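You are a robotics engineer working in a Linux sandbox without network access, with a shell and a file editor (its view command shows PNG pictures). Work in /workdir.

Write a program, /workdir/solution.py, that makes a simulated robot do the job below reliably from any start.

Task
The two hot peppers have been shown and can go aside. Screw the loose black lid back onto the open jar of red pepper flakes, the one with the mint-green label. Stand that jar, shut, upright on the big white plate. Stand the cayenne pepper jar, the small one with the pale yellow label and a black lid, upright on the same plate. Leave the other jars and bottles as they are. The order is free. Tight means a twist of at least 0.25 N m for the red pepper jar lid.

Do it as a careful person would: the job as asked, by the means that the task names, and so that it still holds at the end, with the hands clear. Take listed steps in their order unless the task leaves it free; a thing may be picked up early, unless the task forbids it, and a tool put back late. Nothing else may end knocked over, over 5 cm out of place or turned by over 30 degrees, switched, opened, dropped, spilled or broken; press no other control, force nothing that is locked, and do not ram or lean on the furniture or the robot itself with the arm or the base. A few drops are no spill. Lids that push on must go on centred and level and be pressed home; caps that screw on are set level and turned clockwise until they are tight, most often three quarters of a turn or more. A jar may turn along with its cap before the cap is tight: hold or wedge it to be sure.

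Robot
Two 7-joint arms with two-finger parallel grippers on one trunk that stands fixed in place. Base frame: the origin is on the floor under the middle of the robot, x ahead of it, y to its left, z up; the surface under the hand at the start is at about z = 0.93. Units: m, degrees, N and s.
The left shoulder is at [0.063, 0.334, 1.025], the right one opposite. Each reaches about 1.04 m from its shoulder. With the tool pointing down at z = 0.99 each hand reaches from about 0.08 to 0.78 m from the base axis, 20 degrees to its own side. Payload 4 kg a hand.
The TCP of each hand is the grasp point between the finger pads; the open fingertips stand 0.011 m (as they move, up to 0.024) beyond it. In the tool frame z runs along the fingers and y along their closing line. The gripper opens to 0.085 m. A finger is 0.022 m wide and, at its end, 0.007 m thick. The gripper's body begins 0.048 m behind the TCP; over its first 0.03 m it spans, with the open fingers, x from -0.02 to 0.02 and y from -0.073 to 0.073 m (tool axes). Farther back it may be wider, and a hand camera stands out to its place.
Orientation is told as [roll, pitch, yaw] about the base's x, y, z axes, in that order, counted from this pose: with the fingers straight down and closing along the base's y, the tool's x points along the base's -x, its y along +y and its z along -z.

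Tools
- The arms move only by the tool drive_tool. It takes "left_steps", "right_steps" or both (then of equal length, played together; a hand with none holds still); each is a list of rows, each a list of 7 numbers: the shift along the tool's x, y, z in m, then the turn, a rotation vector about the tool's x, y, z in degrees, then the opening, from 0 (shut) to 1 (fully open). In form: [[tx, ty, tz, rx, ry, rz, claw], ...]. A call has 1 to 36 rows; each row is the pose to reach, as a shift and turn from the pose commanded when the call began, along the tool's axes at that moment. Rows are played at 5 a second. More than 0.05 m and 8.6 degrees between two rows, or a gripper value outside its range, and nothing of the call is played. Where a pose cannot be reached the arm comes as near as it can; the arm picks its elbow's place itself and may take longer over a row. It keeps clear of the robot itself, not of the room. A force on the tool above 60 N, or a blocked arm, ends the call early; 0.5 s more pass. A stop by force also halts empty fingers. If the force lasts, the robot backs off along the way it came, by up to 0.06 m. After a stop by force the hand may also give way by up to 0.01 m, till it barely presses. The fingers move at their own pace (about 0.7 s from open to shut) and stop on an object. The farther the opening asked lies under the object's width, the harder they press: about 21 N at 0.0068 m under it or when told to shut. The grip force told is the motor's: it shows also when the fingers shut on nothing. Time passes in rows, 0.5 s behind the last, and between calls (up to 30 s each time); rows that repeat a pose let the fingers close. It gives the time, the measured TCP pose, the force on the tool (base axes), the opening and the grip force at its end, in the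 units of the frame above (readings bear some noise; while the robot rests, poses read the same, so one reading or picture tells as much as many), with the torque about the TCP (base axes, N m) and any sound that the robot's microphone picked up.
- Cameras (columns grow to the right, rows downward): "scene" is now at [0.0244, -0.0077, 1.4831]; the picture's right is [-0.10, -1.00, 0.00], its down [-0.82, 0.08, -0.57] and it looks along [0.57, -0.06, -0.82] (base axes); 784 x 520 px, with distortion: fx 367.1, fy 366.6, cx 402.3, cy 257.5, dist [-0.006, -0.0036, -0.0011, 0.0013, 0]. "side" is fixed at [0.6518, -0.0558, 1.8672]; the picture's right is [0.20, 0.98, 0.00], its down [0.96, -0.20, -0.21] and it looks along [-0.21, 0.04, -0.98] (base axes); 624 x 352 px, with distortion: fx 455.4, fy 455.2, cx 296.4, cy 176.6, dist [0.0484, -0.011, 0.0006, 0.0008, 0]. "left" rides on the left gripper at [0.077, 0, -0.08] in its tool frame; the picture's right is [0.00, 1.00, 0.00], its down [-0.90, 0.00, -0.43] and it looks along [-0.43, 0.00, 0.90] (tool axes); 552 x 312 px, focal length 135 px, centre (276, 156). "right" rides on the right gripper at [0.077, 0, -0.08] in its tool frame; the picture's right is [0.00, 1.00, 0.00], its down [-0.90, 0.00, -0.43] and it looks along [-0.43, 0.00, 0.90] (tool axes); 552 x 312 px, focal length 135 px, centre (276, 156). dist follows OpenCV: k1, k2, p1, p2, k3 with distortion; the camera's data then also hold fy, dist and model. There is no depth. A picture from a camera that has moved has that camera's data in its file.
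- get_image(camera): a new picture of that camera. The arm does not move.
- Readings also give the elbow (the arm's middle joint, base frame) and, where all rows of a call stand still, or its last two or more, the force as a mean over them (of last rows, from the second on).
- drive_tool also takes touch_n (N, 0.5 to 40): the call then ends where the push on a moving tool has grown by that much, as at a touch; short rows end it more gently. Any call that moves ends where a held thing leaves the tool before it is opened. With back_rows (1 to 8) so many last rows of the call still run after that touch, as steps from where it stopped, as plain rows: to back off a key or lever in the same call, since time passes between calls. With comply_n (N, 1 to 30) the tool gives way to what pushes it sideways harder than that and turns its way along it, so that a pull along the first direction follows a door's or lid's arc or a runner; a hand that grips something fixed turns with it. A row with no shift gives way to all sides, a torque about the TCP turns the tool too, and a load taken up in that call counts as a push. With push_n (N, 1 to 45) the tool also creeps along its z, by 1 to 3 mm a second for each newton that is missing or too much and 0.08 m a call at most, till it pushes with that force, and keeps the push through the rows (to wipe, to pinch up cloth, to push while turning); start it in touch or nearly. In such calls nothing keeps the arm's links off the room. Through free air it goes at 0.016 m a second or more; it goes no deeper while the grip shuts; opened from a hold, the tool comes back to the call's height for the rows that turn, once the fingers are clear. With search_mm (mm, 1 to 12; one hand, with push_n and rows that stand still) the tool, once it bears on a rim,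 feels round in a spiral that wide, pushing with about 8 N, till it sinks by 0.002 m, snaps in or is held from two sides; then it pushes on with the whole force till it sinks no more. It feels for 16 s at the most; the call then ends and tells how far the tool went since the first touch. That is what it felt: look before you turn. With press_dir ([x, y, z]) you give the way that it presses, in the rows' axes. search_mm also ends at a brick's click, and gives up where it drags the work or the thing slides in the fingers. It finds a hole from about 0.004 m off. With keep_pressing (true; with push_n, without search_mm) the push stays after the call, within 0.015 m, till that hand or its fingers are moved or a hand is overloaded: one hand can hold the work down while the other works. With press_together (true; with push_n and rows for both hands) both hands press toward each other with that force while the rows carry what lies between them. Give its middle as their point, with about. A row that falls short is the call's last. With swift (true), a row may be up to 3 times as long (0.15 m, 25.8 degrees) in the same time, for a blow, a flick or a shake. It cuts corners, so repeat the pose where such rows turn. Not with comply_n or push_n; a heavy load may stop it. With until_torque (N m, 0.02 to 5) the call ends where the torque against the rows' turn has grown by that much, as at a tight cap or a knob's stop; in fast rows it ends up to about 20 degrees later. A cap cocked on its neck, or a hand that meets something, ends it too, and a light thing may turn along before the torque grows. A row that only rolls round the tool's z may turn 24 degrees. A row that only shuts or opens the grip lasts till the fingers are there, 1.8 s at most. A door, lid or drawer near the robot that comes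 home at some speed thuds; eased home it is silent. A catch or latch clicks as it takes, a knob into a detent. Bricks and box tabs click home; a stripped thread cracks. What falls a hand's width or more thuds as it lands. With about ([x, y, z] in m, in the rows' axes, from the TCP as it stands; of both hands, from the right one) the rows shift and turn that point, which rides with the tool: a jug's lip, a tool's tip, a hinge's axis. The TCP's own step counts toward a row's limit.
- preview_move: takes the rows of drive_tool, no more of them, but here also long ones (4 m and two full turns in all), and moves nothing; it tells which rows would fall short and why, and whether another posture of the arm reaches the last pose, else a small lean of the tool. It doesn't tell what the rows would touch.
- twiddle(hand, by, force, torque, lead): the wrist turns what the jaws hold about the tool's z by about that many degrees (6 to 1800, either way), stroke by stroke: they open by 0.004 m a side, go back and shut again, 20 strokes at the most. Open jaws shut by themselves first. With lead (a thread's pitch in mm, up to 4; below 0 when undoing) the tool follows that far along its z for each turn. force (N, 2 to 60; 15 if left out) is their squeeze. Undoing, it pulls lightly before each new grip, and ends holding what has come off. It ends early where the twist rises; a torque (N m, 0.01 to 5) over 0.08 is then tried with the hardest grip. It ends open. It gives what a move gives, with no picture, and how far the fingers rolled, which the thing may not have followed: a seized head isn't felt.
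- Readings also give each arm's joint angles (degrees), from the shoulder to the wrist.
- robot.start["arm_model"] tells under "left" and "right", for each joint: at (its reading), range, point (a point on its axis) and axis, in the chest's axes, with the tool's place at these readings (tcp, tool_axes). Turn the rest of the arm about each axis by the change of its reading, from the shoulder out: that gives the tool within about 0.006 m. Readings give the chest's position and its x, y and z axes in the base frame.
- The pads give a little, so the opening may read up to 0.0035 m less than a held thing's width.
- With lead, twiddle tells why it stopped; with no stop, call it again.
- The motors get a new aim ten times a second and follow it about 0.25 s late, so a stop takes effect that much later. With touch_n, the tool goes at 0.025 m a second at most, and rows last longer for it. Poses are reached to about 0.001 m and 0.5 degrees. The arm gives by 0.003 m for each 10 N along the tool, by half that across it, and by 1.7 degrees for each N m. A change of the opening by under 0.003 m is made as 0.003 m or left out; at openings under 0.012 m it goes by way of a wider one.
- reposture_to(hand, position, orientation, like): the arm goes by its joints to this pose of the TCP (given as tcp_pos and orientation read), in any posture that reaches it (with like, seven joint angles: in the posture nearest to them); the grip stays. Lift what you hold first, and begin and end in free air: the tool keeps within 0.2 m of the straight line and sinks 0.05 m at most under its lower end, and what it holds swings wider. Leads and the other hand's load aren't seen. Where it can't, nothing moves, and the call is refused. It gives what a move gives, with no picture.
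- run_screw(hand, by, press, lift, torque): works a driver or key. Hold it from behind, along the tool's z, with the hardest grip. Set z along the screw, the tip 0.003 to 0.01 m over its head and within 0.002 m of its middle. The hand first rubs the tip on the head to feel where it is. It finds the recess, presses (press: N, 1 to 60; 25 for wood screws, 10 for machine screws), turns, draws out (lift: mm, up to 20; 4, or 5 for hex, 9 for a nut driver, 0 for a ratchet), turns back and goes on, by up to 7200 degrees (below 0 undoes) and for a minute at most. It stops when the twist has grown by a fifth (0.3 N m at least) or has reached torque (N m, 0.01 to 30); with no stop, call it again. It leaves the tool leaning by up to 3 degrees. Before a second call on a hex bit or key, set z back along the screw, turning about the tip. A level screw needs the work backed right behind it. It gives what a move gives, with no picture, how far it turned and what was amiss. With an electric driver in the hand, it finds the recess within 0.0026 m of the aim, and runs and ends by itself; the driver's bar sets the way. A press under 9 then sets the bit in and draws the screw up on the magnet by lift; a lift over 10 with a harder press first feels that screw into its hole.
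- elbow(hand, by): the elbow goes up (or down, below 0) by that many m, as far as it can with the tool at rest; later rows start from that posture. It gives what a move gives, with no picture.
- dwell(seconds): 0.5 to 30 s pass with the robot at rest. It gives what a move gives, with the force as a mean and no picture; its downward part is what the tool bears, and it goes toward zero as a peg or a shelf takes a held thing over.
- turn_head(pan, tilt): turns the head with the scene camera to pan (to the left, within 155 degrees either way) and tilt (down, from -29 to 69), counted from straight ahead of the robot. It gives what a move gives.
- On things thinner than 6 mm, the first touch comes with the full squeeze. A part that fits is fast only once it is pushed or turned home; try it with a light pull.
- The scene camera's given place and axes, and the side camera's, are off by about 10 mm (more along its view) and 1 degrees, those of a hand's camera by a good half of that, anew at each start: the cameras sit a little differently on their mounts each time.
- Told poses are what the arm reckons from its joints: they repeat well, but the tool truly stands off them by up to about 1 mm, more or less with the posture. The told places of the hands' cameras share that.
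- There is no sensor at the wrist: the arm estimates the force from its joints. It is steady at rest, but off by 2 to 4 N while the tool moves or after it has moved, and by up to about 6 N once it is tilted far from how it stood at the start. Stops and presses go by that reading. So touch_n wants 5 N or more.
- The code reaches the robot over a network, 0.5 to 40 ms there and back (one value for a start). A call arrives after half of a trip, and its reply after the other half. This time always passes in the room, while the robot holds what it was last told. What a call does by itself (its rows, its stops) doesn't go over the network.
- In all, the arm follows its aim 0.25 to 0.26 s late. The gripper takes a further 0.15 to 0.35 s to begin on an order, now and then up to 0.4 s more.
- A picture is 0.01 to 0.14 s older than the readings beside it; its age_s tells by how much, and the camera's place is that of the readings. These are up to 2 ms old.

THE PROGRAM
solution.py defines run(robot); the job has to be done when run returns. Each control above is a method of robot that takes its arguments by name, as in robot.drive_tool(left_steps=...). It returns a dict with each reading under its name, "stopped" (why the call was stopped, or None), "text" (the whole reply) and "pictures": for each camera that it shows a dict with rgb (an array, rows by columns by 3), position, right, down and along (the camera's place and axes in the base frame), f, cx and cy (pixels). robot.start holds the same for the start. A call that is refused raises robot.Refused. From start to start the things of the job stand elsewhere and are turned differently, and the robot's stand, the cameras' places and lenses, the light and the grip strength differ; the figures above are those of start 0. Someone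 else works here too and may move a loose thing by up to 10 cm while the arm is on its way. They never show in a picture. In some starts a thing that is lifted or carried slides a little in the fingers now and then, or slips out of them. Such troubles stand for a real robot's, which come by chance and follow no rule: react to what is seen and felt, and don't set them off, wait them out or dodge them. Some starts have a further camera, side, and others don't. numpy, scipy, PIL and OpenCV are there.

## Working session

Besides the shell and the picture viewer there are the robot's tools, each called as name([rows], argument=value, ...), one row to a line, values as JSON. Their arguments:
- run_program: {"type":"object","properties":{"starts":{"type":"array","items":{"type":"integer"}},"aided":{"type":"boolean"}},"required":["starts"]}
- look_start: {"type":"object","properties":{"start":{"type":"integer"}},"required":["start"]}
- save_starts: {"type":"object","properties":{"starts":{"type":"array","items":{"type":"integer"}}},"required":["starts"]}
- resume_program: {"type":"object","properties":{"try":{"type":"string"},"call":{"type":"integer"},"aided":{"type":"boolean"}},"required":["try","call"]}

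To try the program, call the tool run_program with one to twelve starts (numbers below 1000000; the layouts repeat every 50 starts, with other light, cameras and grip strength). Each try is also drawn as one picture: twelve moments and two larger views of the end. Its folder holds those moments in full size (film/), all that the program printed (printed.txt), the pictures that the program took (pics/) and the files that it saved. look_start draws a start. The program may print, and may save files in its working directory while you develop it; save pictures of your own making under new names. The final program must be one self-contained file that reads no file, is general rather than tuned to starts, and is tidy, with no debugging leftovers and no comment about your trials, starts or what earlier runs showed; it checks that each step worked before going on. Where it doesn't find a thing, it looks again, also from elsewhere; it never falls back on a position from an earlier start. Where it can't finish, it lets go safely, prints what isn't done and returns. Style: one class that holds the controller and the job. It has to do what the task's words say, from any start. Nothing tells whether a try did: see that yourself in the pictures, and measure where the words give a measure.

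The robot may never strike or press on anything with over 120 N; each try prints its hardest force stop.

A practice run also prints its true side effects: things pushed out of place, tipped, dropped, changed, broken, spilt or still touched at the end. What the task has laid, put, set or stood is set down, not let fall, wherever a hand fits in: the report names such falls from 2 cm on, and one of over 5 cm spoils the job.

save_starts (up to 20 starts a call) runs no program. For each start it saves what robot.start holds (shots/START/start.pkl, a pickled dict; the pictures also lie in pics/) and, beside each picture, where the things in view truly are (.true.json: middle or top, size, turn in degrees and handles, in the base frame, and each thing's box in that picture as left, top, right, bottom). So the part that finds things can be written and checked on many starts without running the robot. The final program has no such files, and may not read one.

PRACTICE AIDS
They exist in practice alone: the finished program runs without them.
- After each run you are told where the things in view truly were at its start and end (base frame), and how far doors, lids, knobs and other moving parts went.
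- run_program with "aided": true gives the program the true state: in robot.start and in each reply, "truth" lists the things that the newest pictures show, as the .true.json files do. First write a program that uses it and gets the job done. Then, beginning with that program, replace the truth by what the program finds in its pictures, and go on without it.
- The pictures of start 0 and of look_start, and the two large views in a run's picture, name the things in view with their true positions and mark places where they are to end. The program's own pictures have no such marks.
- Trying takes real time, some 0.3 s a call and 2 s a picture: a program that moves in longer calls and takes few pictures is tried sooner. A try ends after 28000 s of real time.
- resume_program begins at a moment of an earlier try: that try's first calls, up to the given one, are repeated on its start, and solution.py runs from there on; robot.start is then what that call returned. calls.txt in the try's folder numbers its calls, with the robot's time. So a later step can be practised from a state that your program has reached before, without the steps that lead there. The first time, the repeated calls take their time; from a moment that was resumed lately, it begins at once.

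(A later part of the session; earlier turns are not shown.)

```bash
cd /workdir && cat src/a_base.py src/d_plan.py
```

```text
"""Cap the red pepper jar, then stand it and the cayenne jar on the plate.

The hand cameras survey the counter for a height map and for the things of the job. Then one loop
looks at how matters stand and does the next step that is missing, so a thing that has slipped or
has been moved is simply found and taken up again.

A pose is (x, y, z, heading, tilt, roll): the fingers lean from straight down toward the heading by
the tilt, and at roll 0 they close level, with the camera on top. Units are m, degrees and N.
"""
import contextlib
import itertools
from types import SimpleNamespace

import cv2
import numpy as np
from scipy import ndimage, optimize
from scipy.spatial import KDTree
from scipy.spatial.transform import Rotation

HANDS = ("left", "right")
SIDE = {"left": 1, "right": -1}
OTHER = {"left": "right", "right": "left"}
UP = np.array([0.0, 0.0, 1.0])
FINGERS_DOWN = np.diag([-1.0, 1.0, -1.0])
FULL_OPENING = 0.085
TRUNK = np.linspace((0, 0, 0.9), (0, 0, 1.55), 14)

# Heights of things count from what they stand on.
COUNTER = 0.93
TALLEST = 0.29
JAR_RADIUS, JAR_HEIGHT, SHUT_HEIGHT, LABEL = 0.024, 0.103, 0.107, (0.014, 0.079)
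LID_RADIUS, LID_HEIGHT = 0.0245, 0.016
PLATE_RADIUS, PLATE_HEIGHT, PLATE_FLOOR, PLATE_WELL = 0.134, 0.025, 0.0065, 0.07

# The mapped part of the room, with its cell sizes for texture and for heights.
CORNER = np.array([0.15, -0.75])
EXTENT = np.array([1.0, 1.5])
FINE, CELL = 0.0025, 0.005


# ---------------------------------------------------------------- geometry

def unit(vectors):
    return vectors / (np.linalg.norm(vectors, axis=-1, keepdims=True) + 1e-12)


def level(heading):
    """Level unit vectors toward these headings."""
    angle = np.radians(heading)
    return np.stack([np.cos(angle), np.sin(angle), np.zeros_like(angle)], -1)


def bearing(vector):
    """The heading toward which a vector points."""
    return np.degrees(np.arctan2(vector[1], vector[0]))


def tool_axes(poses):
    """The tool's axes, as columns, at these poses."""
    poses = np.asarray(poses, float)
    ahead = level(poses[..., 3])
    tilt, roll = np.radians(poses[..., 4:5]), np.radians(poses[..., 5:6])
    x, z = np.cos(tilt) * ahead + np.sin(tilt) * UP, np.sin(tilt) * ahead - np.cos(tilt) * UP
    y = np.cross(z, x)
    return np.stack([np.cos(roll) * x + np.sin(roll) * y, np.cos(roll) * y - np.sin(roll) * x, z], -1)


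def orientation(pose):
    """A pose's orientation as the robot tells it."""
    return Rotation.from_matrix(tool_axes(pose) @ FINGERS_DOWN).as_euler("xyz", degrees=True).tolist()


def grid(step):
    """Points on the counter's plane all over the mapped area, indexed by x and y."""
    x, y = (CORNER[i] + step * (np.arange(round(EXTENT[i] / step)) + 0.5) for i in (0, 1))
    x, y = np.meshgrid(x, y, indexing="ij")
    return np.stack([x, y, np.full_like(x, COUNTER)], -1).astype(np.float32)


def lookup(field, points):
    """Values of a map of cells under these points."""
    i = np.clip(((points[..., 0] - CORNER[0]) / CELL).astype(np.int32), 0, field.shape[0] - 1)
    j = np.clip(((points[..., 1] - CORNER[1]) / CELL).astype(np.int32), 0, field.shape[1] - 1)
    return field[i, j]


def disc(radius):
    """Round structuring element, its radius given in cells."""
    n = int(radius + 0.01)
    return (np.hypot(*np.mgrid[-n:n + 1, -n:n + 1]) <= radius + 0.01).astype(np.uint8)


def combine(*ranges):
    """All combinations of the given values, one to a row."""
    return np.array(list(itertools.product(*ranges)), float)


def tip_reach(width):
    """How far the fingertips stand beyond the TCP at an opening."""
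    return np.sqrt(0.057 ** 2 - (width / 2 - 0.005) ** 2) - 0.032


def hand_parts(width):
    """The hand as blocks of eight corners in the tool frame: fingers, palm, then the rest."""
    def block(x, y, z, end_y=None):
        return np.array([[[(a, b, c) for a in x] for b in span] for c, span in zip(z, (y, end_y or y))])

    gap, tip = width / 2, tip_reach(width)
    rim = 0.058 + 0.36 * gap
    finger = [block((-0.011, 0.011), (gap, gap + 0.008), (tip, tip - 0.038)),
              block((-0.015, 0.015), (gap, gap + 0.016), (tip - 0.033, tip - 0.05), (gap, gap + 0.032)),
              block((-0.02, 0.02), (gap, gap + 0.032), (tip - 0.047, -0.085), (0.008, rim))]
    return finger + [part * (1, -1, 1) for part in finger] + [
        block((-0.02, 0.02), (-0.03, 0.03), (-0.052, -0.085)),
        block((-0.02, 0.02), (-rim, rim), (-0.085, -0.11), (-0.04, 0.04)),
        block((-0.036, 0.036), (-0.036, 0.036), (-0.09, -0.27)),
        block((-0.053, -0.03), (-0.016, 0.016), (-0.085, -0.135)),
        block((0.035, 0.097), (-0.014, 0.014), (-0.075, -0.125)),
        block((0.035, 0.075), (-0.046, 0.046), (-0.138, -0.18))]


def hand_points(width, spacing=0.016):
    """Points all over the hand's surface, in the tool frame."""
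    points = []
    for part in hand_parts(width):
        for axis in range(3):
            low, high = np.split(part, 2, axis)
            count = int(np.linalg.norm(high - low, axis=-1).max() / spacing) + 2
            part = np.concatenate([low + (high - low) * k for k in np.linspace(0, 1, count)], axis)
        outer = np.ones(part.shape[:3], bool)
        outer[1:-1, 1:-1, 1:-1] = False
        points.append(part[outer])
    return np.concatenate(points)


# ---------------------------------------------------------------- the arms

def make_arm(model, chest):
    """An arm's joints in the base frame, from the robot's own description."""
    axes = unit(np.array(model["axis"], float))
    return SimpleNamespace(
        zero=np.radians(model["at"]), limits=np.radians(model["range"]), axes=axes,
        skews=np.array([np.cross(np.eye(3), axis) for axis in axes]),
        pivots=np.array(model["point"]) + chest, tcp=np.array(model["tcp"]) + chest,
        tool=Rotation.from_matrix(np.array(model["tool_axes"]).T).as_matrix())


def forward(arm, joints):
    """TCP, tool axes, joint places and joint axes for each row of joint angles."""
    frame, shift = np.eye(3)[None], np.zeros((len(joints), 3))
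    pivots, axes = np.zeros((2, len(joints), 7, 3))
    for k, (pivot, skew) in enumerate(zip(arm.pivots, arm.skews)):
        pivots[:, k], axes[:, k] = frame @ pivot + shift, frame @ arm.axes[k]
        angle = (joints[:, k] - arm.zero[k])[:, None, None]
        frame = frame @ (np.eye(3) + np.sin(angle) * skew + (1 - np.cos(angle)) * (skew @ skew))
        shift = pivots[:, k] - frame @ pivot
    return frame @ arm.tcp + shift, frame @ arm.tool, pivots, axes


def follow(arm, joints, paths, rounds=2):
    """How the arm would follow each path: joints, joint places and shortfall at every pose."""
    joints = np.array(np.broadcast_to(joints, (len(paths), 7)))
    wanted = tool_axes(paths)
    trace = []
    for k in range(paths.shape[1]):
        for _ in range(rounds + 1):
            reached = joints
            tcp, tool, pivots, axes = forward(arm, joints)
            twist = np.cross(tool, wanted[:, k], axis=1).sum(-1) / 2
            error = np.c_[paths[:, k, :3] - tcp, 0.3 * twist]
            rates = np.concatenate([np.cross(axes, tcp[:, None] - pivots), 0.3 * axes], -1)
            damped = rates.transpose(0, 2, 1) @ rates + 1e-4 * np.eye(6)
            step = (rates @ np.linalg.solve(damped, error[..., None]))[..., 0]
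            step /= np.maximum(1, np.abs(step).max(1, keepdims=True) / 0.3)
            joints = np.clip(joints + step, *arm.limits.T)
        trace.append((reached, pivots, np.linalg.norm(error, axis=1)))
    return [np.stack(column, 1) for column in zip(*trace)]


def link_points(pivots):
    """Points along the middle of upper arm, forearm and wrist."""
    shares = np.linspace(0, 1, 7)[:, None]
    return np.concatenate([pivots[..., [a], :] * (1 - shares) + pivots[..., [b], :] * shares
                           for a, b in ((1, 3), (3, 5), (5, 6))], -2)


# ---------------------------------------------------------------- paths and grips

FAST, SLOW, CAREFUL = 0.04, 0.016, 0.01     # the way made in one row
SNUG, ROOMY = 0.005, 0.02                   # the room kept beside things
LIFT = 0.007                                # how high a thing is carried over what lies under it
OPENING = 0.064
HEADINGS = np.arange(-165, 166, 15)
# The best height for a grip on a jar at each tilt, and the greatest.
JAR_GRIPS = {75: 0.055, 60: 0.06, 52: 0.066, 45: 0.07, 25: 0.078, 0: 0.079, -15: 0.079, -30: 0.078}
HIGHEST_GRIP = 0.087
LID_GRIP = 0.024                            # the TCP over the edge of a lid that is gripped from above
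LID_SEATED = 0.093                          # the height of that edge on the jar, before the first turn
FLIP_TILTS = (55, -35)
STROKE = 40                                 # the turning hand keeps this near the holding hand's heading
HOVER = 0.022                               # how high above that the lid is brought
TWIST_FELT, TWIST_ENOUGH, TWIST_ASKED = 0.12, 0.38, 0.55    # N m


@contextlib.contextmanager
def supposing(record, **values):
    """For planning: give some fields of a record other values for a while."""
    before = {name: getattr(record, name) for name in values}
    vars(record).update(values)
    try:
        yield
    finally:
        vars(record).update(before)


def rows_along(path, step):
    """Poses for the rows that play a path: at most `step` apart, and lingering at its bends."""
    moves = np.diff(path[:, :3], axis=0)
    swings, tilts, rolls = np.diff(path[:, 3:], axis=0).T
    shared = np.minimum(*(swings * rolls * np.cos(np.radians(ends)) for ends in (path[:-1, 4], path[1:, 4])))
    turns = np.sqrt(swings ** 2 + tilts ** 2 + rolls ** 2 - 2 * shared + 1e-9)
    lengths = np.linalg.norm(moves, axis=1)
    along = (unit(moves[:-1]) * unit(moves[1:])).sum(1)
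    bends = np.minimum(1 - along, 1) * 1.5 * (np.minimum(lengths[:-1], lengths[1:]) > 0.002)
    efforts = np.maximum(lengths / step, turns / min(7, 350 * step))
    times = np.cumsum(np.c_[np.r_[0, bends], efforts].ravel())
    ticks = np.linspace(0, times[-1], int(times[-1]) + 2)[1:]
    return np.stack([np.interp(ticks, times, column) for column in np.repeat(path, 2, 0)[1:-1].T], 1)


def between(starts, ends, count):
    """Straight paths of that many poses from the starts to the ends."""
    starts, ends = np.atleast_2d(starts)[:, None], np.atleast_2d(ends)[:, None]
    return starts + (ends - starts) * np.linspace(0, 1, count)[:, None]


def shifted(pose, shift):
    return pose + np.r_[shift, 0, 0, 0]


def widen(heights, margin):
    """The z that keeps this margin from everything on a map of heights."""
    heights = cv2.dilate(heights, disc(margin / CELL))
    return COUNTER + heights + min(margin, 0.015) * (heights > 0)


def lowest(poses, body, ceiling):
    """The lowest z of the TCP at which the body's points stay above a map, for each pose."""
    flat = poses.reshape(-1, 6)
    result = []
    for part in np.array_split(flat, len(flat) // 1500 + 1):
        points = body.astype(np.float32) @ tool_axes(part).astype(np.float32).transpose(0, 2, 1)
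        points[..., :2] += part[:, None, :2].astype(np.float32)
        result.append((lookup(ceiling, points) - points[..., 2]).max(1))
    return np.concatenate(result).reshape(poses.shape[:-1])


def stamp_arm(heights, pose, pivots):
    """A map of heights with an arm added to it."""
    hand = hand_points(OPENING) @ tool_axes(pose).T + pose[:3]
    for points, reach in ((hand, 0.01), (link_points(pivots) + 0.05 * UP, 0.06)):
        cells = np.floor((points[:, :2] - CORNER) / CELL).astype(int)
        inside = ((cells >= 0) & (cells < heights.shape)).all(1)
        layer = np.zeros_like(heights)
        np.maximum.at(layer, tuple(cells[inside].T), points[inside, 2] - COUNTER)
        heights = np.maximum(heights, cv2.dilate(layer, disc(reach / CELL)))
    return heights


def hop(paths, needed):
    """Paths that rise from their first pose, keep above the needed z and sink to their last."""
    needed = ndimage.maximum_filter1d(needed, 3, axis=1)
    raised = paths.copy()
    raised[..., 2] = np.minimum(np.maximum.accumulate(needed, 1), np.maximum.accumulate(needed[:, ::-1], 1)[:, ::-1])
    return np.concatenate([paths[:, :1], raised, paths[:, -1:]], 1)


def strain(arm, joints, pivots, shortfall, ceiling, robot):
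    """A cost for postures. It is over 1 where a joint is all but at its limit or the links come close to the map
    or to the points of the rest of the robot, and infinite where they would touch or the arm falls short."""
    spare = np.degrees(np.minimum(joints - arm.limits[:, 0], arm.limits[:, 1] - joints))
    spare[..., 3] = np.minimum(spare[..., 3], np.degrees(joints[..., 3]) / 2)
    spare = spare.min(-1)
    links = link_points(pivots)[..., 2:, :]
    room = np.minimum(links[..., 2] - 0.045 - lookup(ceiling, links), KDTree(robot).query(links)[0] - 0.125).min(-1)
    cost = 0.02 * np.maximum(0, 14 - spare) + 5 * np.maximum(0, 0.04 - room) + ((spare < 3) | (room < 0))
    return np.where((shortfall < 0.003) & (room > -0.012), cost, np.inf)


def lid_grip(tilt):
    """From the middle of a lying lid's underside to the TCP: how far back and how far up."""
    sin, cos = np.sin(np.radians(abs(tilt))), np.cos(np.radians(tilt))
    tip = tip_reach(2 * LID_RADIUS)
    return np.sign(tilt) * max(0, tip * sin - 0.011 * cos), tip * cos + 0.011 * sin + LID_GRIP - tip


def lid_pose(foot, heading, tilt):
    back, up = lid_grip(tilt)
    return np.r_[foot - back * level(heading) + up * UP, heading, tilt, 0]


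def grips_on(thing):
    """The poses in which a thing can be gripped, and a cost for each."""
    if thing.name == "lid":
        choices = combine(HEADINGS, (0, 30, 50))
        return np.array([lid_pose(thing.foot, *choice) for choice in choices]), choices[:, 1] / 200
    if not upright(thing):
        heading = bearing(thing.axis)
        choices = combine((heading, heading - 360 * np.sign(heading)), (-15, -30, -45), (0.004, 0.009, 0.014))
        poses = [np.r_[thing.foot + 0.06 * thing.axis + higher * UP, way, tilt, 0] for way, tilt, higher in choices]
        return np.array(poses), -choices[:, 1] / 200 + 30 * choices[:, 2]
    headings, tilts, shares = combine(np.arange(-165, 166, 7.5), JAR_GRIPS, (0, 0.25, 0.6, 1)).T
    best = np.array([JAR_GRIPS[tilt] for tilt in tilts])
    higher = shares * (HIGHEST_GRIP - best)
    poses = np.c_[thing.foot + np.outer(best + higher, UP), headings, tilts, 0 * tilts]
    return poses, np.minimum(1 - tilts / 75, 1) ** 2 + 12 * higher


def distinct(poses, costs):
    """Indices of the poses of finite cost, the cheapest first, without those much like a cheaper one."""
    chosen = []
    for k in np.argsort(costs)[:np.isfinite(costs).sum()]:
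        if not any(abs(poses[k, 3] - poses[j, 3]) < 20 and poses[k, 4] == poses[j, 4] for j in chosen):
            chosen.append(k)
    return chosen


def turning_path(foot, heading):
    """The turning hand's poses at a jar that stands at `foot`: above it, down on it, and through a stroke."""
    return np.array([np.r_[foot + (LID_SEATED + LID_GRIP + higher) * UP, heading + turn, 0, 0]
                     for higher, turn in ((HOVER, 0), (0, 0), (0, -STROKE), (0, STROKE))])


def hold_of(thing, tcp, axes):
    """The thing as it sits between the fingers, in the tool frame. `bias` is the slide that the hand's
    camera seems to show when there is none; `trail` is the way that the thing has been carried."""
    return SimpleNamespace(**{**vars(thing), "foot": (thing.foot - tcp) @ axes * (1, 0, 1),
                              "axis": unit(thing.axis @ axes * (1, 0, 1)), "bias": np.zeros(3), "trail": []})


def setting_down(hold, spots, headings):
    """The poses that stand a held thing upright on the spots, for all spots and headings."""
    tilt = np.degrees(np.arctan2(hold.axis[0], -hold.axis[2]))
    poses = np.array([np.r_[spot, heading, tilt, 0] for spot in spots for heading in headings])
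    poses[:, :3] -= tool_axes(poses) @ hold.foot
    return poses
```

```bash
cd /workdir && sed -n 1,500p src/e_job.py
```

```text
# ---------------------------------------------------------------- the controller

class PepperJob:
    """The robot's controller and the job that it does. A step that fails raises RuntimeError."""

    def __init__(self, robot):
        self.robot = robot
        self.reading = robot.start
        chest = np.array(self.reading["chest position"])
        self.arms = {hand: make_arm(robot.start["arm_model"][hand], chest) for hand in HANDS}
        self.opening = dict.fromkeys(HANDS, FULL_OPENING)
        self.held = {}                  # for each hand, the thing in it and how that sits there
        self.mounts = {camera: np.zeros(6) for camera in HANDS + ("scene",)}
        self.balance = {}               # the counter's hue in each camera
        self.counter = self.clutter = None
        self.plate = make_thing("plate", [PLATE_RIM], PLATE_RIM, PLATE_RADIUS, PLATE_HEIGHT, 0.35)
        self.pepper = make_thing("red pepper jar", [MINT_LABEL], FLAKES, JAR_RADIUS, SHUT_HEIGHT, 0.33)
        self.cayenne = make_thing("cayenne jar", [YELLOW_LABEL, LID_ON_JAR], LID_ON_JAR, JAR_RADIUS, SHUT_HEIGHT, 0.35)
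        self.lid = make_thing("lid", [LOOSE_LID], LOOSE_LID, LID_RADIUS, LID_HEIGHT, 0.6)
        self.lid_up = True              # None after a fall, till the lid has been felt
        self.lid_on = self.tight = False
        self.last_grip = None           # the hand and pose of the grip begun last
        self.mishaps = []               # the grips after which something went wrong

    # ------------------------------------------------------------ readings and moves

    def frame(self, hand):
        """The measured TCP and tool axes."""
        turned = Rotation.from_euler("xyz", self.reading[hand + "_orientation"], degrees=True)
        return np.array(self.reading[hand + "_tcp_pos"]), turned.as_matrix() @ FINGERS_DOWN

    def pose(self, hand):
        tcp, axes = self.frame(hand)
        angles = np.arctan2([axes[0, 1], axes[2, 0]], [-axes[1, 1], -axes[2, 2]])
        return np.r_[tcp, np.degrees(angles), 0]

    def joints(self, hand):
        return np.radians(self.reading[hand + "_joint angles"])

    def pivots(self, hand):
        return forward(self.arms[hand], self.joints(hand)[None])[2][0]

    def width(self, hand):
        return self.reading[hand + "_width"]

    def twist(self, hand):
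        """The torque about the vertical between a hand and the other one, as the mean of what both feel."""
        return (self.reading[hand + "_wrist_torque"][2] - self.reading[OTHER[hand] + "_wrist_torque"][2]) / 2

    def steps(self, hand, poses):
        """The robot's rows for these poses, counted from the measured pose."""
        tcp, axes = self.frame(hand)
        turns = Rotation.from_matrix(axes.T @ tool_axes(poses)).as_rotvec(degrees=True)
        claw = np.full(len(poses), self.opening[hand] / FULL_OPENING)
        return {hand + "_steps": np.c_[(poses[:, :3] - tcp) @ axes, turns, claw].tolist()}

    def drive(self, rows, **options):
        """Play equally many poses for one or both hands; tell whether all were reached."""
        for first in range(0, max(map(len, rows.values())), 24):
            steps = {}
            for hand, poses in rows.items():
                steps.update(self.steps(hand, poses[first:first + 24]))
            self.reading = self.robot.drive_tool(**steps, **options)
            if self.reading["stopped"] or "out of reach" in self.reading["text"]:
                return False
        return True

    def nearest(self, hand, poses):
        """That of the poses which is nearest to the measured one."""
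        return poses[(np.abs(self.steps(hand, poses)[hand + "_steps"])[:, :6] @ np.repeat((200, 1), 3)).argmin()]

    def glide(self, paths):
        """Take one or both hands along their paths through free air; give the poses that they have got to."""
        rows = {hand: rows_along(np.array(path), FAST) for hand, path in paths.items()}
        count = max(map(len, rows.values()))
        self.drive({hand: np.pad(poses, ((0, count - len(poses)), (0, 0)), "edge") for hand, poses in rows.items()})
        return {hand: self.nearest(hand, np.vstack([paths[hand][0], rows[hand]])) for hand in paths}

    def slide(self, hand, poses, step=SLOW, **options):
        """Go from the present pose through these; tell whether the last was reached."""
        return self.drive({hand: rows_along(np.vstack([self.pose(hand), poses]), step)}, **options)

    def move(self, hand, poses, step=SLOW):
        if not self.slide(hand, poses, step):
            raise RuntimeError(f"the {hand} hand did not get where it was sent")

    def settle(self, hand, pose):
        """Make up for what the arm has fallen short of a pose."""
        for _ in range(2):
            if np.linalg.norm(self.pose(hand)[:3] - pose[:3]) > 0.0006:
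                self.move(hand, pose)

    def set_opening(self, hand, width):
        if self.opening[hand] != width:
            self.opening[hand] = width
            self.reading = self.robot.drive_tool(**{hand + "_steps": [[0] * 6 + [width / FULL_OPENING]] * 2})

    def lower(self, hand, pose, beyond):
        """Sink straight down to a pose and that far beyond it; tell whether something bore the hand."""
        for height, step in ((0.005, 0.005), (-beyond, 0.0015)):
            if self.pose(hand)[2] > pose[2] + height + 0.001:
                if not self.slide(hand, shifted(pose, height * UP), step, touch_n=6):
                    return True
        return False

    # ------------------------------------------------------------ looking

    def view(self, camera, picture=None):
        """A new picture as a view, with the robot's parts that may hide something in it."""
        covers = []
        cube = combine(*[(-0.045, 0.045)] * 3)
        for hand in HANDS:
            (tcp, axes), pivots = self.frame(hand), self.pivots(hand)
            parts = [part.reshape(-1, 3) @ axes.T + tcp for part in hand_parts(self.width(hand))]
            links = [np.r_[pivots[a] + cube, pivots[b] + cube] for a, b in ((1, 3), (3, 5), (5, 6))]
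            covers += parts[:7] if hand == camera else parts + links
        picture = picture or self.robot.get_image(camera=camera)["pictures"][camera]
        return make_view(camera, picture, self.mounts[camera], covers)

    def look(self, *cameras):
        """New views from calibrated cameras, their colours rated."""
        views = [self.view(camera) for camera in cameras]
        bare = grid(CELL)[self.counter & (self.heights() == 0)]
        for view in views:
            mask_robot(view, 2)
            pixels = project(view, bare)
            light = read(view.rgb, pixels).mean(1)[read(view.clear, pixels) > 0.99]
            mark_colours(view, self.balance[view.camera] * np.median(light if len(light) > 200 else view.rgb))
        return views

    def lookout(self, hand, x, y, roll=0):
        """A pose above all things on the counter, in line with the shoulder."""
        out = np.array([x, y]) - self.arms[hand].pivots[1, :2]
        tilt = np.interp(np.linalg.norm(out), (0.3, 0.6, 0.83), (12, 30, 55))
        return np.array([x, y, COUNTER + TALLEST + 0.075, bearing(out), tilt, roll])

    def rest(self, hand):
        return self.lookout(hand, 0.42, 0.6 * SIDE[hand])

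    def square_elbow(self, hand, pose):
        """Go to a pose in line with the shoulder with the elbow in that line too, if it has wandered off."""
        if abs(self.joints(hand)[2]) > 0.5 or apart(self.frame(hand)[0], pose) > 0.01:
            like = [-SIDE[hand] * pose[3], 10, 0, 60, 0, 100, SIDE[hand] * pose[5]]
            with contextlib.suppress(self.robot.Refused):
                self.reading = self.robot.reposture_to(hand=hand, position=pose[:3].tolist(),
                                                       orientation=orientation(pose), like=list(map(float, like)))

    def unfold(self, hand):
        """Lift a hand, which starts pointing down, straight up over all things; give its pose there."""
        tcp, axes = self.frame(hand)
        top = self.lookout(hand, *tcp[:2])
        wrist = SIDE[hand] * np.degrees(self.joints(hand)[6])
        roll = wrist + (top[3] - bearing(axes[:, 0]) - wrist + 180) % 360 - 180
        top[5] = np.clip(roll, -150, 150)
        path = [np.r_[tcp[:2], z, top[3], 0, roll] for z in (tcp[2], max(tcp[2], top[2] - 0.1))]
        reached = self.glide({hand: path + [top]})[hand]
        self.square_elbow(hand, top)
        return self.nearest(hand, np.array([reached, top]))

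    def sweep(self, poses):
        """Views from all over the counter. The hands go side by side from these poses to their rests."""
        views = []
        ways = {hand: np.sign(poses[hand][5]) or SIDE[hand] for hand in HANDS}
        for row, (x, roll) in enumerate(((0.3, 125), (0.5, 50), (0.82, 0), (0.66, 0), (0.36, 0))):
            for y in (0.09, 0.27, 0.45)[::-1 if row % 2 else 1]:
                poses = self.glide({hand: [poses[hand], self.lookout(hand, x, y - offset, roll * ways[hand])]
                                         for hand, offset in zip(HANDS, (0, 0.54))})
                views += [self.view(hand) for hand in HANDS]
        self.glide({hand: [poses[hand], self.rest(hand)] for hand in HANDS})
        for hand in HANDS:
            self.square_elbow(hand, self.rest(hand))
        return views + [self.view("scene")]

    def survey(self, views):
        """Map the counter and find the things of the job; the first survey calibrates the cameras."""
        if self.clutter is None and not calibrate(views, self.mounts):
            raise RuntimeError("the counter was not made out")
        for view in views:
            mask_robot(view, 3)
        bares, whites = bare_counter(views)
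        for view, white in zip(views, whites):
            mark_colours(view, white)
        for camera in self.mounts:
            hues = [white / white.mean() for view, white in zip(views, whites) if view.camera == camera]
            self.balance[camera] = np.median(hues, 0)
        self.counter, heights = carve(views, bares)
        for thing in self.loose_things():
            if not self.locate(thing, views, self.counter if thing.foot is None else self.vacant(), thing.fit):
                thing.foot = None
        if self.lid.foot is None and self.pepper.foot is not None and not self.lid_on:
            self.note_lid(fit_thing(views, [LID_ON_JAR], self.pepper.foot[None], self.pepper.axis, 0.003)[0] > 0.5)
        for thing in self.placed_things():
            heights[distance_map(thing) < (0.03 if thing is self.plate else 0.012)] = 0
        heights *= cv2.dilate(cv2.morphologyEx(np.uint8(heights > 0), cv2.MORPH_OPEN, disc(2)), disc(1.5))
        self.clutter = heights if self.clutter is None else np.minimum(heights, self.clutter)
        dbg('survey', self.reading['time'], {c: np.r_[m[:3] * 1000, np.degrees(m[3:])].round(1).tolist() for c, m in self.mounts.items()})  #dbg

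    def laid(self, middles, headings):
        """Feet and axes of jars that lie with the middles of their labels over these places, at all headings."""
        ways = np.tile(level(headings), (len(middles), 1))
        feet = np.repeat(middles, len(headings), 0) - np.mean(LABEL) * ways
        heads = feet + SHUT_HEIGHT * ways
        for ends in (feet, heads):
            ends[:, 2] = self.ground(ends) + JAR_RADIUS
        return feet, unit(heads - feet)

    def locate(self, thing, views, allowed, needed):
        """Search these cells for a thing; if it shows with the needed fit, note where it stands or lies."""
        places = likely_cells(views, thing.looks[0], allowed, 1200)
        if thing is not self.plate:
            places[:, 2] = self.ground(places)
        best = fit_thing(views, thing.looks, places, UP, 0.004).argmax()
        found = [(*refine(views, thing.looks, places[best], UP), UP)]
        if thing.height == SHUT_HEIGHT and found[0][1] < thing.fit + 0.12:
            feet, axes = self.laid(places[:200], np.arange(0, 360, 15))
            best = fit_thing(views, thing.looks, feet, axes, 0.005).argmax()
            near = self.laid([feet[best] + np.mean(LABEL) * axes[best]], bearing(axes[best]) + np.arange(-12, 13, 3))
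            found += [(*refine(views, thing.looks, foot, axis), axis) for foot, axis in zip(*near)]
        foot, fit, axis = max(found, key=lambda entry: entry[1])
        dbg('  locate', thing.name, foot, axis, round(fit, 2))  #dbg
        if fit > needed:
            thing.foot, thing.axis = foot, axis
        return fit > needed

    def confirm(self, thing, views, closely=False):
        """Tell whether the views show a thing where it was or within a hand's breadth of there.
        Its place is kept unless it has been moved, or is seen closely."""
        looks = looks_in(views, thing)
        unmoved = fit_thing(views, looks, thing.foot[None], thing.axis, 0.003)[0]
        foot, fit = refine(views, looks, thing.foot, thing.axis, 0.009)
        dbg('  confirm', thing.name, [v.camera for v in views], foot, round(fit, 2), round(unmoved, 2))  #dbg
        steady = apart(foot, thing.foot) < 0.006
        if not (steady and fit > thing.fit):
            nearby = self.vacant() & (apart(grid(CELL), thing.foot) < 0.15)
            if self.locate(thing, views, nearby, max(thing.fit + 0.12, unmoved + 0.25, fit - 0.05)):
                return True
        seen = fit > (0.8 * thing.fit if steady else thing.fit + 0.1)
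        if seen and closely:
            thing.foot = foot
        return seen

    def anything_moved(self, views):
        """Check the places of the plate and the jars that are not in a hand."""
        moved = False
        for view, (hand, (_, hold)) in itertools.product(views, self.held.items()):
            tcp, axes = self.frame(hand)
            view.covers.append(tcp + thing_points(hold) @ axes.T)
            mask_robot(view, 2)
        for thing in self.placed_things():
            if thing is not self.lid and all(thing is not held for held, _ in self.held.values()):
                before = thing.foot
                moved |= self.confirm(thing, views) and apart(thing.foot, before) > 0.014
        return moved

    # ------------------------------------------------------------ the map

    def loose_things(self):
        return [self.plate, self.pepper, self.cayenne] + ([] if self.lid_on else [self.lid])

    def placed_things(self):
        return [thing for thing in self.loose_things() if thing.foot is not None]

    def vacant(self):
        """The cells of the counter on which none of the other things stands."""
        return self.counter & (self.clutter < 0.04)

    def plate_heights(self, places):
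        if self.plate.foot is None:
            return np.zeros(places.shape[:-1])
        radii = (PLATE_WELL, PLATE_WELL + 0.02, PLATE_RADIUS - 0.01, PLATE_RADIUS)
        return np.interp(apart(places, self.plate.foot), radii, (PLATE_FLOOR, 0.017, PLATE_HEIGHT, PLATE_HEIGHT), right=0)

    def ground(self, places):
        return COUNTER + self.plate_heights(places)

    def heights(self, without=None, hand=None):
        """Heights over the counter of all but one thing; for a hand, also of the other arm."""
        heights = np.maximum(self.clutter, self.plate_heights(grid(CELL))).astype(np.float32)
        for thing in self.placed_things():
            if thing is not without and thing is not self.plate:
                top = thing_points(thing)[:, 2].max() - COUNTER
                heights = np.maximum(heights, np.float32(top) * (distance_map(thing) < 0.001))
        return stamp_arm(heights, self.pose(OTHER[hand]), self.pivots(OTHER[hand])) if hand else heights

    def free_spots(self, thing, room):
        """Spots on the counter with that much room round them, and a cost for each."""
        open_space = ndimage.distance_transform_edt(self.heights(thing) == 0) * CELL
        inland = ndimage.distance_transform_edt(np.pad(self.counter, 1))[1:-1, 1:-1] * CELL
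        costs = 4 * np.maximum(0, room + 0.04 - open_space) + 4 * np.maximum(0, 0.16 - inland)
        usable = np.zeros_like(self.counter)
        usable[::5, ::5] = ((open_space > room) & (inland > 0.06))[::5, ::5]
        return grid(CELL)[usable].astype(float), costs[usable]

    def plate_spots(self, jar):
        """Spots for a jar in the plate's well. The first jar leaves the nearer side to the second."""
        other = self.cayenne if jar is self.pepper else self.pepper
        spots = self.plate.foot + PLATE_FLOOR * UP + 0.039 * level(np.arange(0, 360, 30))
        if other.foot is None:
            return spots, np.zeros(len(spots))
        if apart(other.foot, self.plate.foot) < PLATE_RADIUS:
            spots = np.r_[spots, [self.plate.foot + PLATE_FLOOR * UP]]
        room = apart(spots, other.foot)
        usable = room > min(0.07, room.max() - 0.003)
        return spots[usable], 4 * (room.max() - room[usable])

    def served(self, jar):
        return (jar.foot is not None and self.plate.foot is not None and upright(jar)
                and apart(jar.foot, self.plate.foot) < PLATE_WELL - 0.012)

    # ------------------------------------------------------------ planning

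    def strains(self, hand, joints, paths, heights):
        """The joints and the cost of the posture at each pose of the paths."""
        joints, pivots, shortfall = follow(self.arms[hand], joints, paths)
        robot = np.r_[TRUNK, link_points(self.pivots(OTHER[hand]))]
        return joints, strain(self.arms[hand], joints, pivots, shortfall, widen(heights, 0.045), robot)

    def weigh(self, hand, poses, heights, start=None):
        """A cost for holding the open hand in each pose, infinite where it cannot be, and the joints there."""
        pose, joints = start or (self.pose(hand), self.joints(hand))
        costs, postures = np.zeros(len(poses)), np.zeros((len(poses), 7))
        near = np.linalg.norm(poses[:, :3] - 0.31 * tool_axes(poses)[..., 2] - self.arms[hand].pivots[1], axis=1) < 0.74
        costs[~near] = np.inf
        for margin, price in ((SNUG, np.inf), (0.01, 0.3), (ROOMY, 0.15)):
            free = np.flatnonzero(np.isfinite(costs))
            if not len(free):
                return costs, postures
            costs[free[lowest(poses[free], hand_points(OPENING), widen(heights, margin)) > poses[free, 2]]] += price
        paths = np.pad(between(pose, poses[free], 12), ((0, 0), (0, 2), (0, 0)), "edge")
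        postures[free], strains = (part[:, -1] for part in self.strains(hand, joints, paths, heights))
        costs[free] += np.where(strains < 1, strains, np.inf)
        for other, grip in self.mishaps:
            costs += 0.3 * (other == hand) * (np.abs(poses - grip)[:, :5] < (0.02, 0.02, 0.02, 20, 10)).all(1)
        return costs, postures

    def routes(self, hand, goal, heights, hold=None, start=None, limit=np.inf):
        """Paths to a goal with their costs, the best first. They go straight or by one turning point.
        An empty hand keeps above the jars; a held thing is kept as low as can be."""
        pose, joints = start or (self.pose(hand), self.joints(hand))
        spills = hold is not None and hold.name == self.pepper.name and not self.lid_on
        if hold is None:
            body, dear = hand_points(self.opening[hand], 0.025), 0
            ceiling = np.maximum(widen(heights, ROOMY), COUNTER + SHUT_HEIGHT + 0.015)
        else:
            body, dear = np.r_[hand_points(2 * hold.radius, 0.022), thing_points(hold)], 120 if spills else 25
            ceiling = widen(heights, SNUG) + LIFT
        inland = cv2.erode(np.uint8(self.counter), disc(10))
        middle = (pose + goal) / 2
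        offsets = np.linspace(-0.24, 0.24, 9)
        turns = np.unique(np.round((goal[3] - middle[3]) * np.array([-1, 0, 1]) / 10)) * 10
        tilts = (0, 25) if hold is None or hold.name == self.lid.name else (0,)
        found = []
        for detours in (np.zeros((1, 6)), combine(offsets, offsets, [0], turns, tilts, [0])):
            paths = np.concatenate([between(pose, middle + detours, 20), between(middle + detours, goal, 20)[:, 1:]], 1)
            needed = lowest(paths, body, ceiling)
            paths = hop(paths, np.maximum(needed, paths[..., 2]) if hold is None else needed)
            moves = np.diff(paths, axis=1)
            lengths = np.linalg.norm(moves[..., :3], axis=-1) + 0.002 * np.linalg.norm(moves[..., 3:], axis=-1)
            rates = 1 + dear * np.maximum(0, paths[:, 1:, 2] - min(pose[2], goal[2]) - LIFT)
            if hold is not None:
                rates += 4 * (1 - lookup(inland, paths[:, 1:]))
                rates += 3 * (lowest(paths[:, 1:], body, widen(heights, 0.015)) > paths[:, 1:, 2] + 0.004)
            costs = (lengths * rates).sum(1)
            order = np.argsort(costs)
            order = order[costs[order] < limit]
            for batch in np.array_split(order[:240], 4):
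                if len(batch):
                    dense = np.concatenate([between(paths[batch, 0], paths[batch, 1], 5), paths[batch, 2:-2],
                                            between(paths[batch, -2], paths[batch, -1], 5)], 1)
                    totals = costs[batch] + self.strains(hand, joints, dense, heights)[1][:, 1:].max(1) / 2
                    found += [(total, paths[k]) for total, k in zip(totals, batch) if np.isfinite(total)]
                    if np.isfinite(totals).any():
                        break
            if found and found[0][0] < 1.25 * np.linalg.norm((goal - pose) * (1, 1, 1, 0.002, 0.002, 0)) + 0.25:
                break
        return sorted(found, key=lambda route: route[0])

    def best_delivery(self, hand, hold, spots, prices, heights, start=None, limit=np.inf):
        """The cost and the paths of the best way to stand a held thing on one of the spots."""
        pose = start[0] if start else self.pose(hand)
        headings = np.r_[pose[3], HEADINGS]
        goals = setting_down(hold, spots, headings)
        costs = self.weigh(hand, goals, heights, start)[0] + np.repeat(prices, len(headings))
        guesses = costs + apart(goals, pose) + 0.002 * np.abs(goals[:, 3] - pose[3])
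        best = limit, []
        for k in np.argsort(guesses)[:3]:
            if guesses[k] < best[0] - 0.15:
                routes = self.routes(hand, goals[k], heights, hold, start, best[0] - costs[k])
                if routes and costs[k] + routes[0][0] < best[0]:
                    best = costs[k] + routes[0][0], [path for _, path in routes]
        return best

    def best_grip(self, thing, spots, prices, limit):
        """The cost, hand and grip of the best way to bring a thing to one of the spots."""
        grips, prices_of_grips = grips_on(thing)
        choices = []
        for hand in HANDS:
            heights = self.heights(thing, hand)
            costs, postures = self.weigh(hand, grips, heights)
            costs += prices_of_grips
            choices += [(costs[k], hand, grips[k], postures[k], heights) for k in distinct(grips, costs)]
        best = np.inf, None, None
        nearest = (prices + apart(spots, thing.foot)).min()
        for count, (cost, hand, grip, joints, heights) in enumerate(sorted(choices, key=lambda choice: choice[0])):
            if cost + nearest > limit - 0.3 or count >= (10 if best[1] else 40):
                break
            hold = hold_of(thing, grip[:3], tool_axes(grip))
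            rest, paths = self.best_delivery(hand, hold, spots, prices, heights, (grip, joints), limit - cost)
            if paths and self.rehearse(hand, thing, np.vstack([grip, paths[0]])):
                limit = cost + rest
                best = limit, hand, grip
                dbg('  option', hand, grip, round(cost, 2), round(rest, 2), 'to', paths[0][-1], 'rise', round(paths[0][:, 2].max() - grip[2], 3))  #dbg
        return best

    def view_pose(self, hand, grip):
        """A pose back from a grip, above the jars, from which the camera sees what is to be gripped."""
        heights = self.heights(hand=hand)
        backs = np.array([0.14, 0.11, 0.08, 0.05, 0.02])
        poses = np.array([shifted(grip, -back * tool_axes(grip)[:, 2]) for back in backs])
        ceiling = np.maximum(widen(heights, ROOMY), COUNTER + SHUT_HEIGHT + 0.015)
        poses[:, 2] = np.maximum(poses[:, 2], lowest(poses, hand_points(OPENING), ceiling) + 0.003)
        costs = self.weigh(hand, poses, heights)[0] + 3 * (poses[:, 2] - backs)
        return poses[costs.argmin()] if np.isfinite(costs.min()) else None

    def within_reach(self, hand, path):
        """Tell whether the robot itself finds all of a path within reach."""
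        rows = rows_along(path, FAST)
        rows = rows[np.unique(np.linspace(0, len(rows) - 1, 36).round().astype(int))]
        try:
            return hand + " hand would fall short" not in self.robot.preview_move(**self.steps(hand, rows))
        except self.robot.Refused:
            return False

    def rehearse(self, hand, thing, path):
        """Check that the hand can come to a thing, go along a path with it, and lift off at the end.
        If so, give the readings that the robot would have at the end of the path."""
        first = self.view_pose(hand, path[0])
        routes = [] if first is None else self.routes(hand, first, self.heights(hand=hand))
        if not routes:
            return None
        whole = np.vstack([routes[0][1], path, shifted(path[-1], 0.06 * UP)])
        rows = rows_along(whole[:-1], FAST)
        (joints,), strains = self.strains(hand, self.joints(hand), np.r_[rows, between(*whole[-2:], 3)[0]][None],
                                          self.heights(thing, hand))
        dbg('  rehearse', hand, path[0], strains.max().round(2))  #dbg
        if strains[0, 3:].max() > 1 or not self.within_reach(hand, whole):
            return None
        return {**self.reading, hand + "_tcp_pos": path[-1, :3], hand + "_orientation": orientation(path[-1]),
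                hand + "_joint angles": np.degrees(joints[len(rows)])}

    def holding_grips(self, foot):
        """Grips that hold a jar at `foot` while the other hand turns its lid: rough cost, hand and pose."""
        heights = self.heights(self.pepper)
        holds = np.array([np.r_[foot + (JAR_GRIPS[75] + higher) * UP, heading, 75, 0]
                          for higher in (0, 0.005) for heading in HEADINGS])
        turns = np.array([np.r_[foot + (LID_SEATED + LID_GRIP + higher) * UP, heading, 0, 0]
                          for higher in (-0.004, HOVER + 0.01) for heading in HEADINGS])
        choices = []
        for hand, turner in OTHER.items():
            turning, postures = self.weigh(turner, turns, heights)
            turning = ndimage.maximum_filter1d(turning.reshape(2, -1).max(0), 7, mode="constant", cval=np.inf)
            if np.isfinite(turning.min()):
                holding, joints = self.weigh(hand, holds, heights)
                own = link_points(forward(self.arms[hand], joints)[2])
                other = link_points(forward(self.arms[turner], np.tile(postures[:len(HEADINGS)], (2, 1)))[2])
                room = np.linalg.norm(own[:, :, None] - other[:, None], axis=-1).min((1, 2))
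                costs = holding + np.tile(turning, 2) + 10 * (holds[:, 2] - holds[0, 2])
                costs += np.where(room > 0.15, 5 * np.maximum(0, 0.24 - room), np.inf)
                choices += [(costs[k], hand, holds[k]) for k in distinct(holds, costs)]
        return sorted(choices, key=lambda choice: choice[0])

    def best_capping(self, foot):
        """The best rehearsed way to cap the jar at `foot`. It costs more if the lid must be shifted first."""
        best = SimpleNamespace(cost=np.inf)
        with supposing(self.pepper, foot=foot, axis=UP):
            for cost, holder, grip in self.holding_grips(foot)[:8]:
                reading = cost < best.cost - 0.25 and self.rehearse(holder, self.pepper, grip[None])
                if not reading:
                    continue
                with supposing(self, reading=reading):
                    fetching = np.inf if self.lid_on else self.best_fetch(OTHER[holder], grip[3])[0]
                    lid_ready = self.lid_on or fetching < np.inf
                    if fetching == np.inf and self.rehearse(OTHER[holder], None, turning_path(foot, grip[3])):
                        fetching = 0 if self.lid_on else 1
                dbg('  capping at', foot, holder, grip[3], round(cost, 2), round(fetching, 2))  #dbg
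                if cost + fetching < best.cost:
                    best = SimpleNamespace(cost=cost + fetching, holder=holder, grip=grip, reading=reading,
                                           lid_ready=lid_ready)
        return best

    def lid_grips(self, hand, foot, heading):
        """Grips from above on a lid at `foot`, best turned that way: cost, pose and joints."""
        grips = np.array([lid_pose(foot, way, 0) for way in HEADINGS])
        costs, postures = self.weigh(hand, grips, self.heights(self.lid, hand))
        costs += 0.002 * np.abs(HEADINGS - heading)
        return [(costs[k], grips[k], postures[k]) for k in distinct(grips, costs)]

    def best_fetch(self, hand, heading):
```

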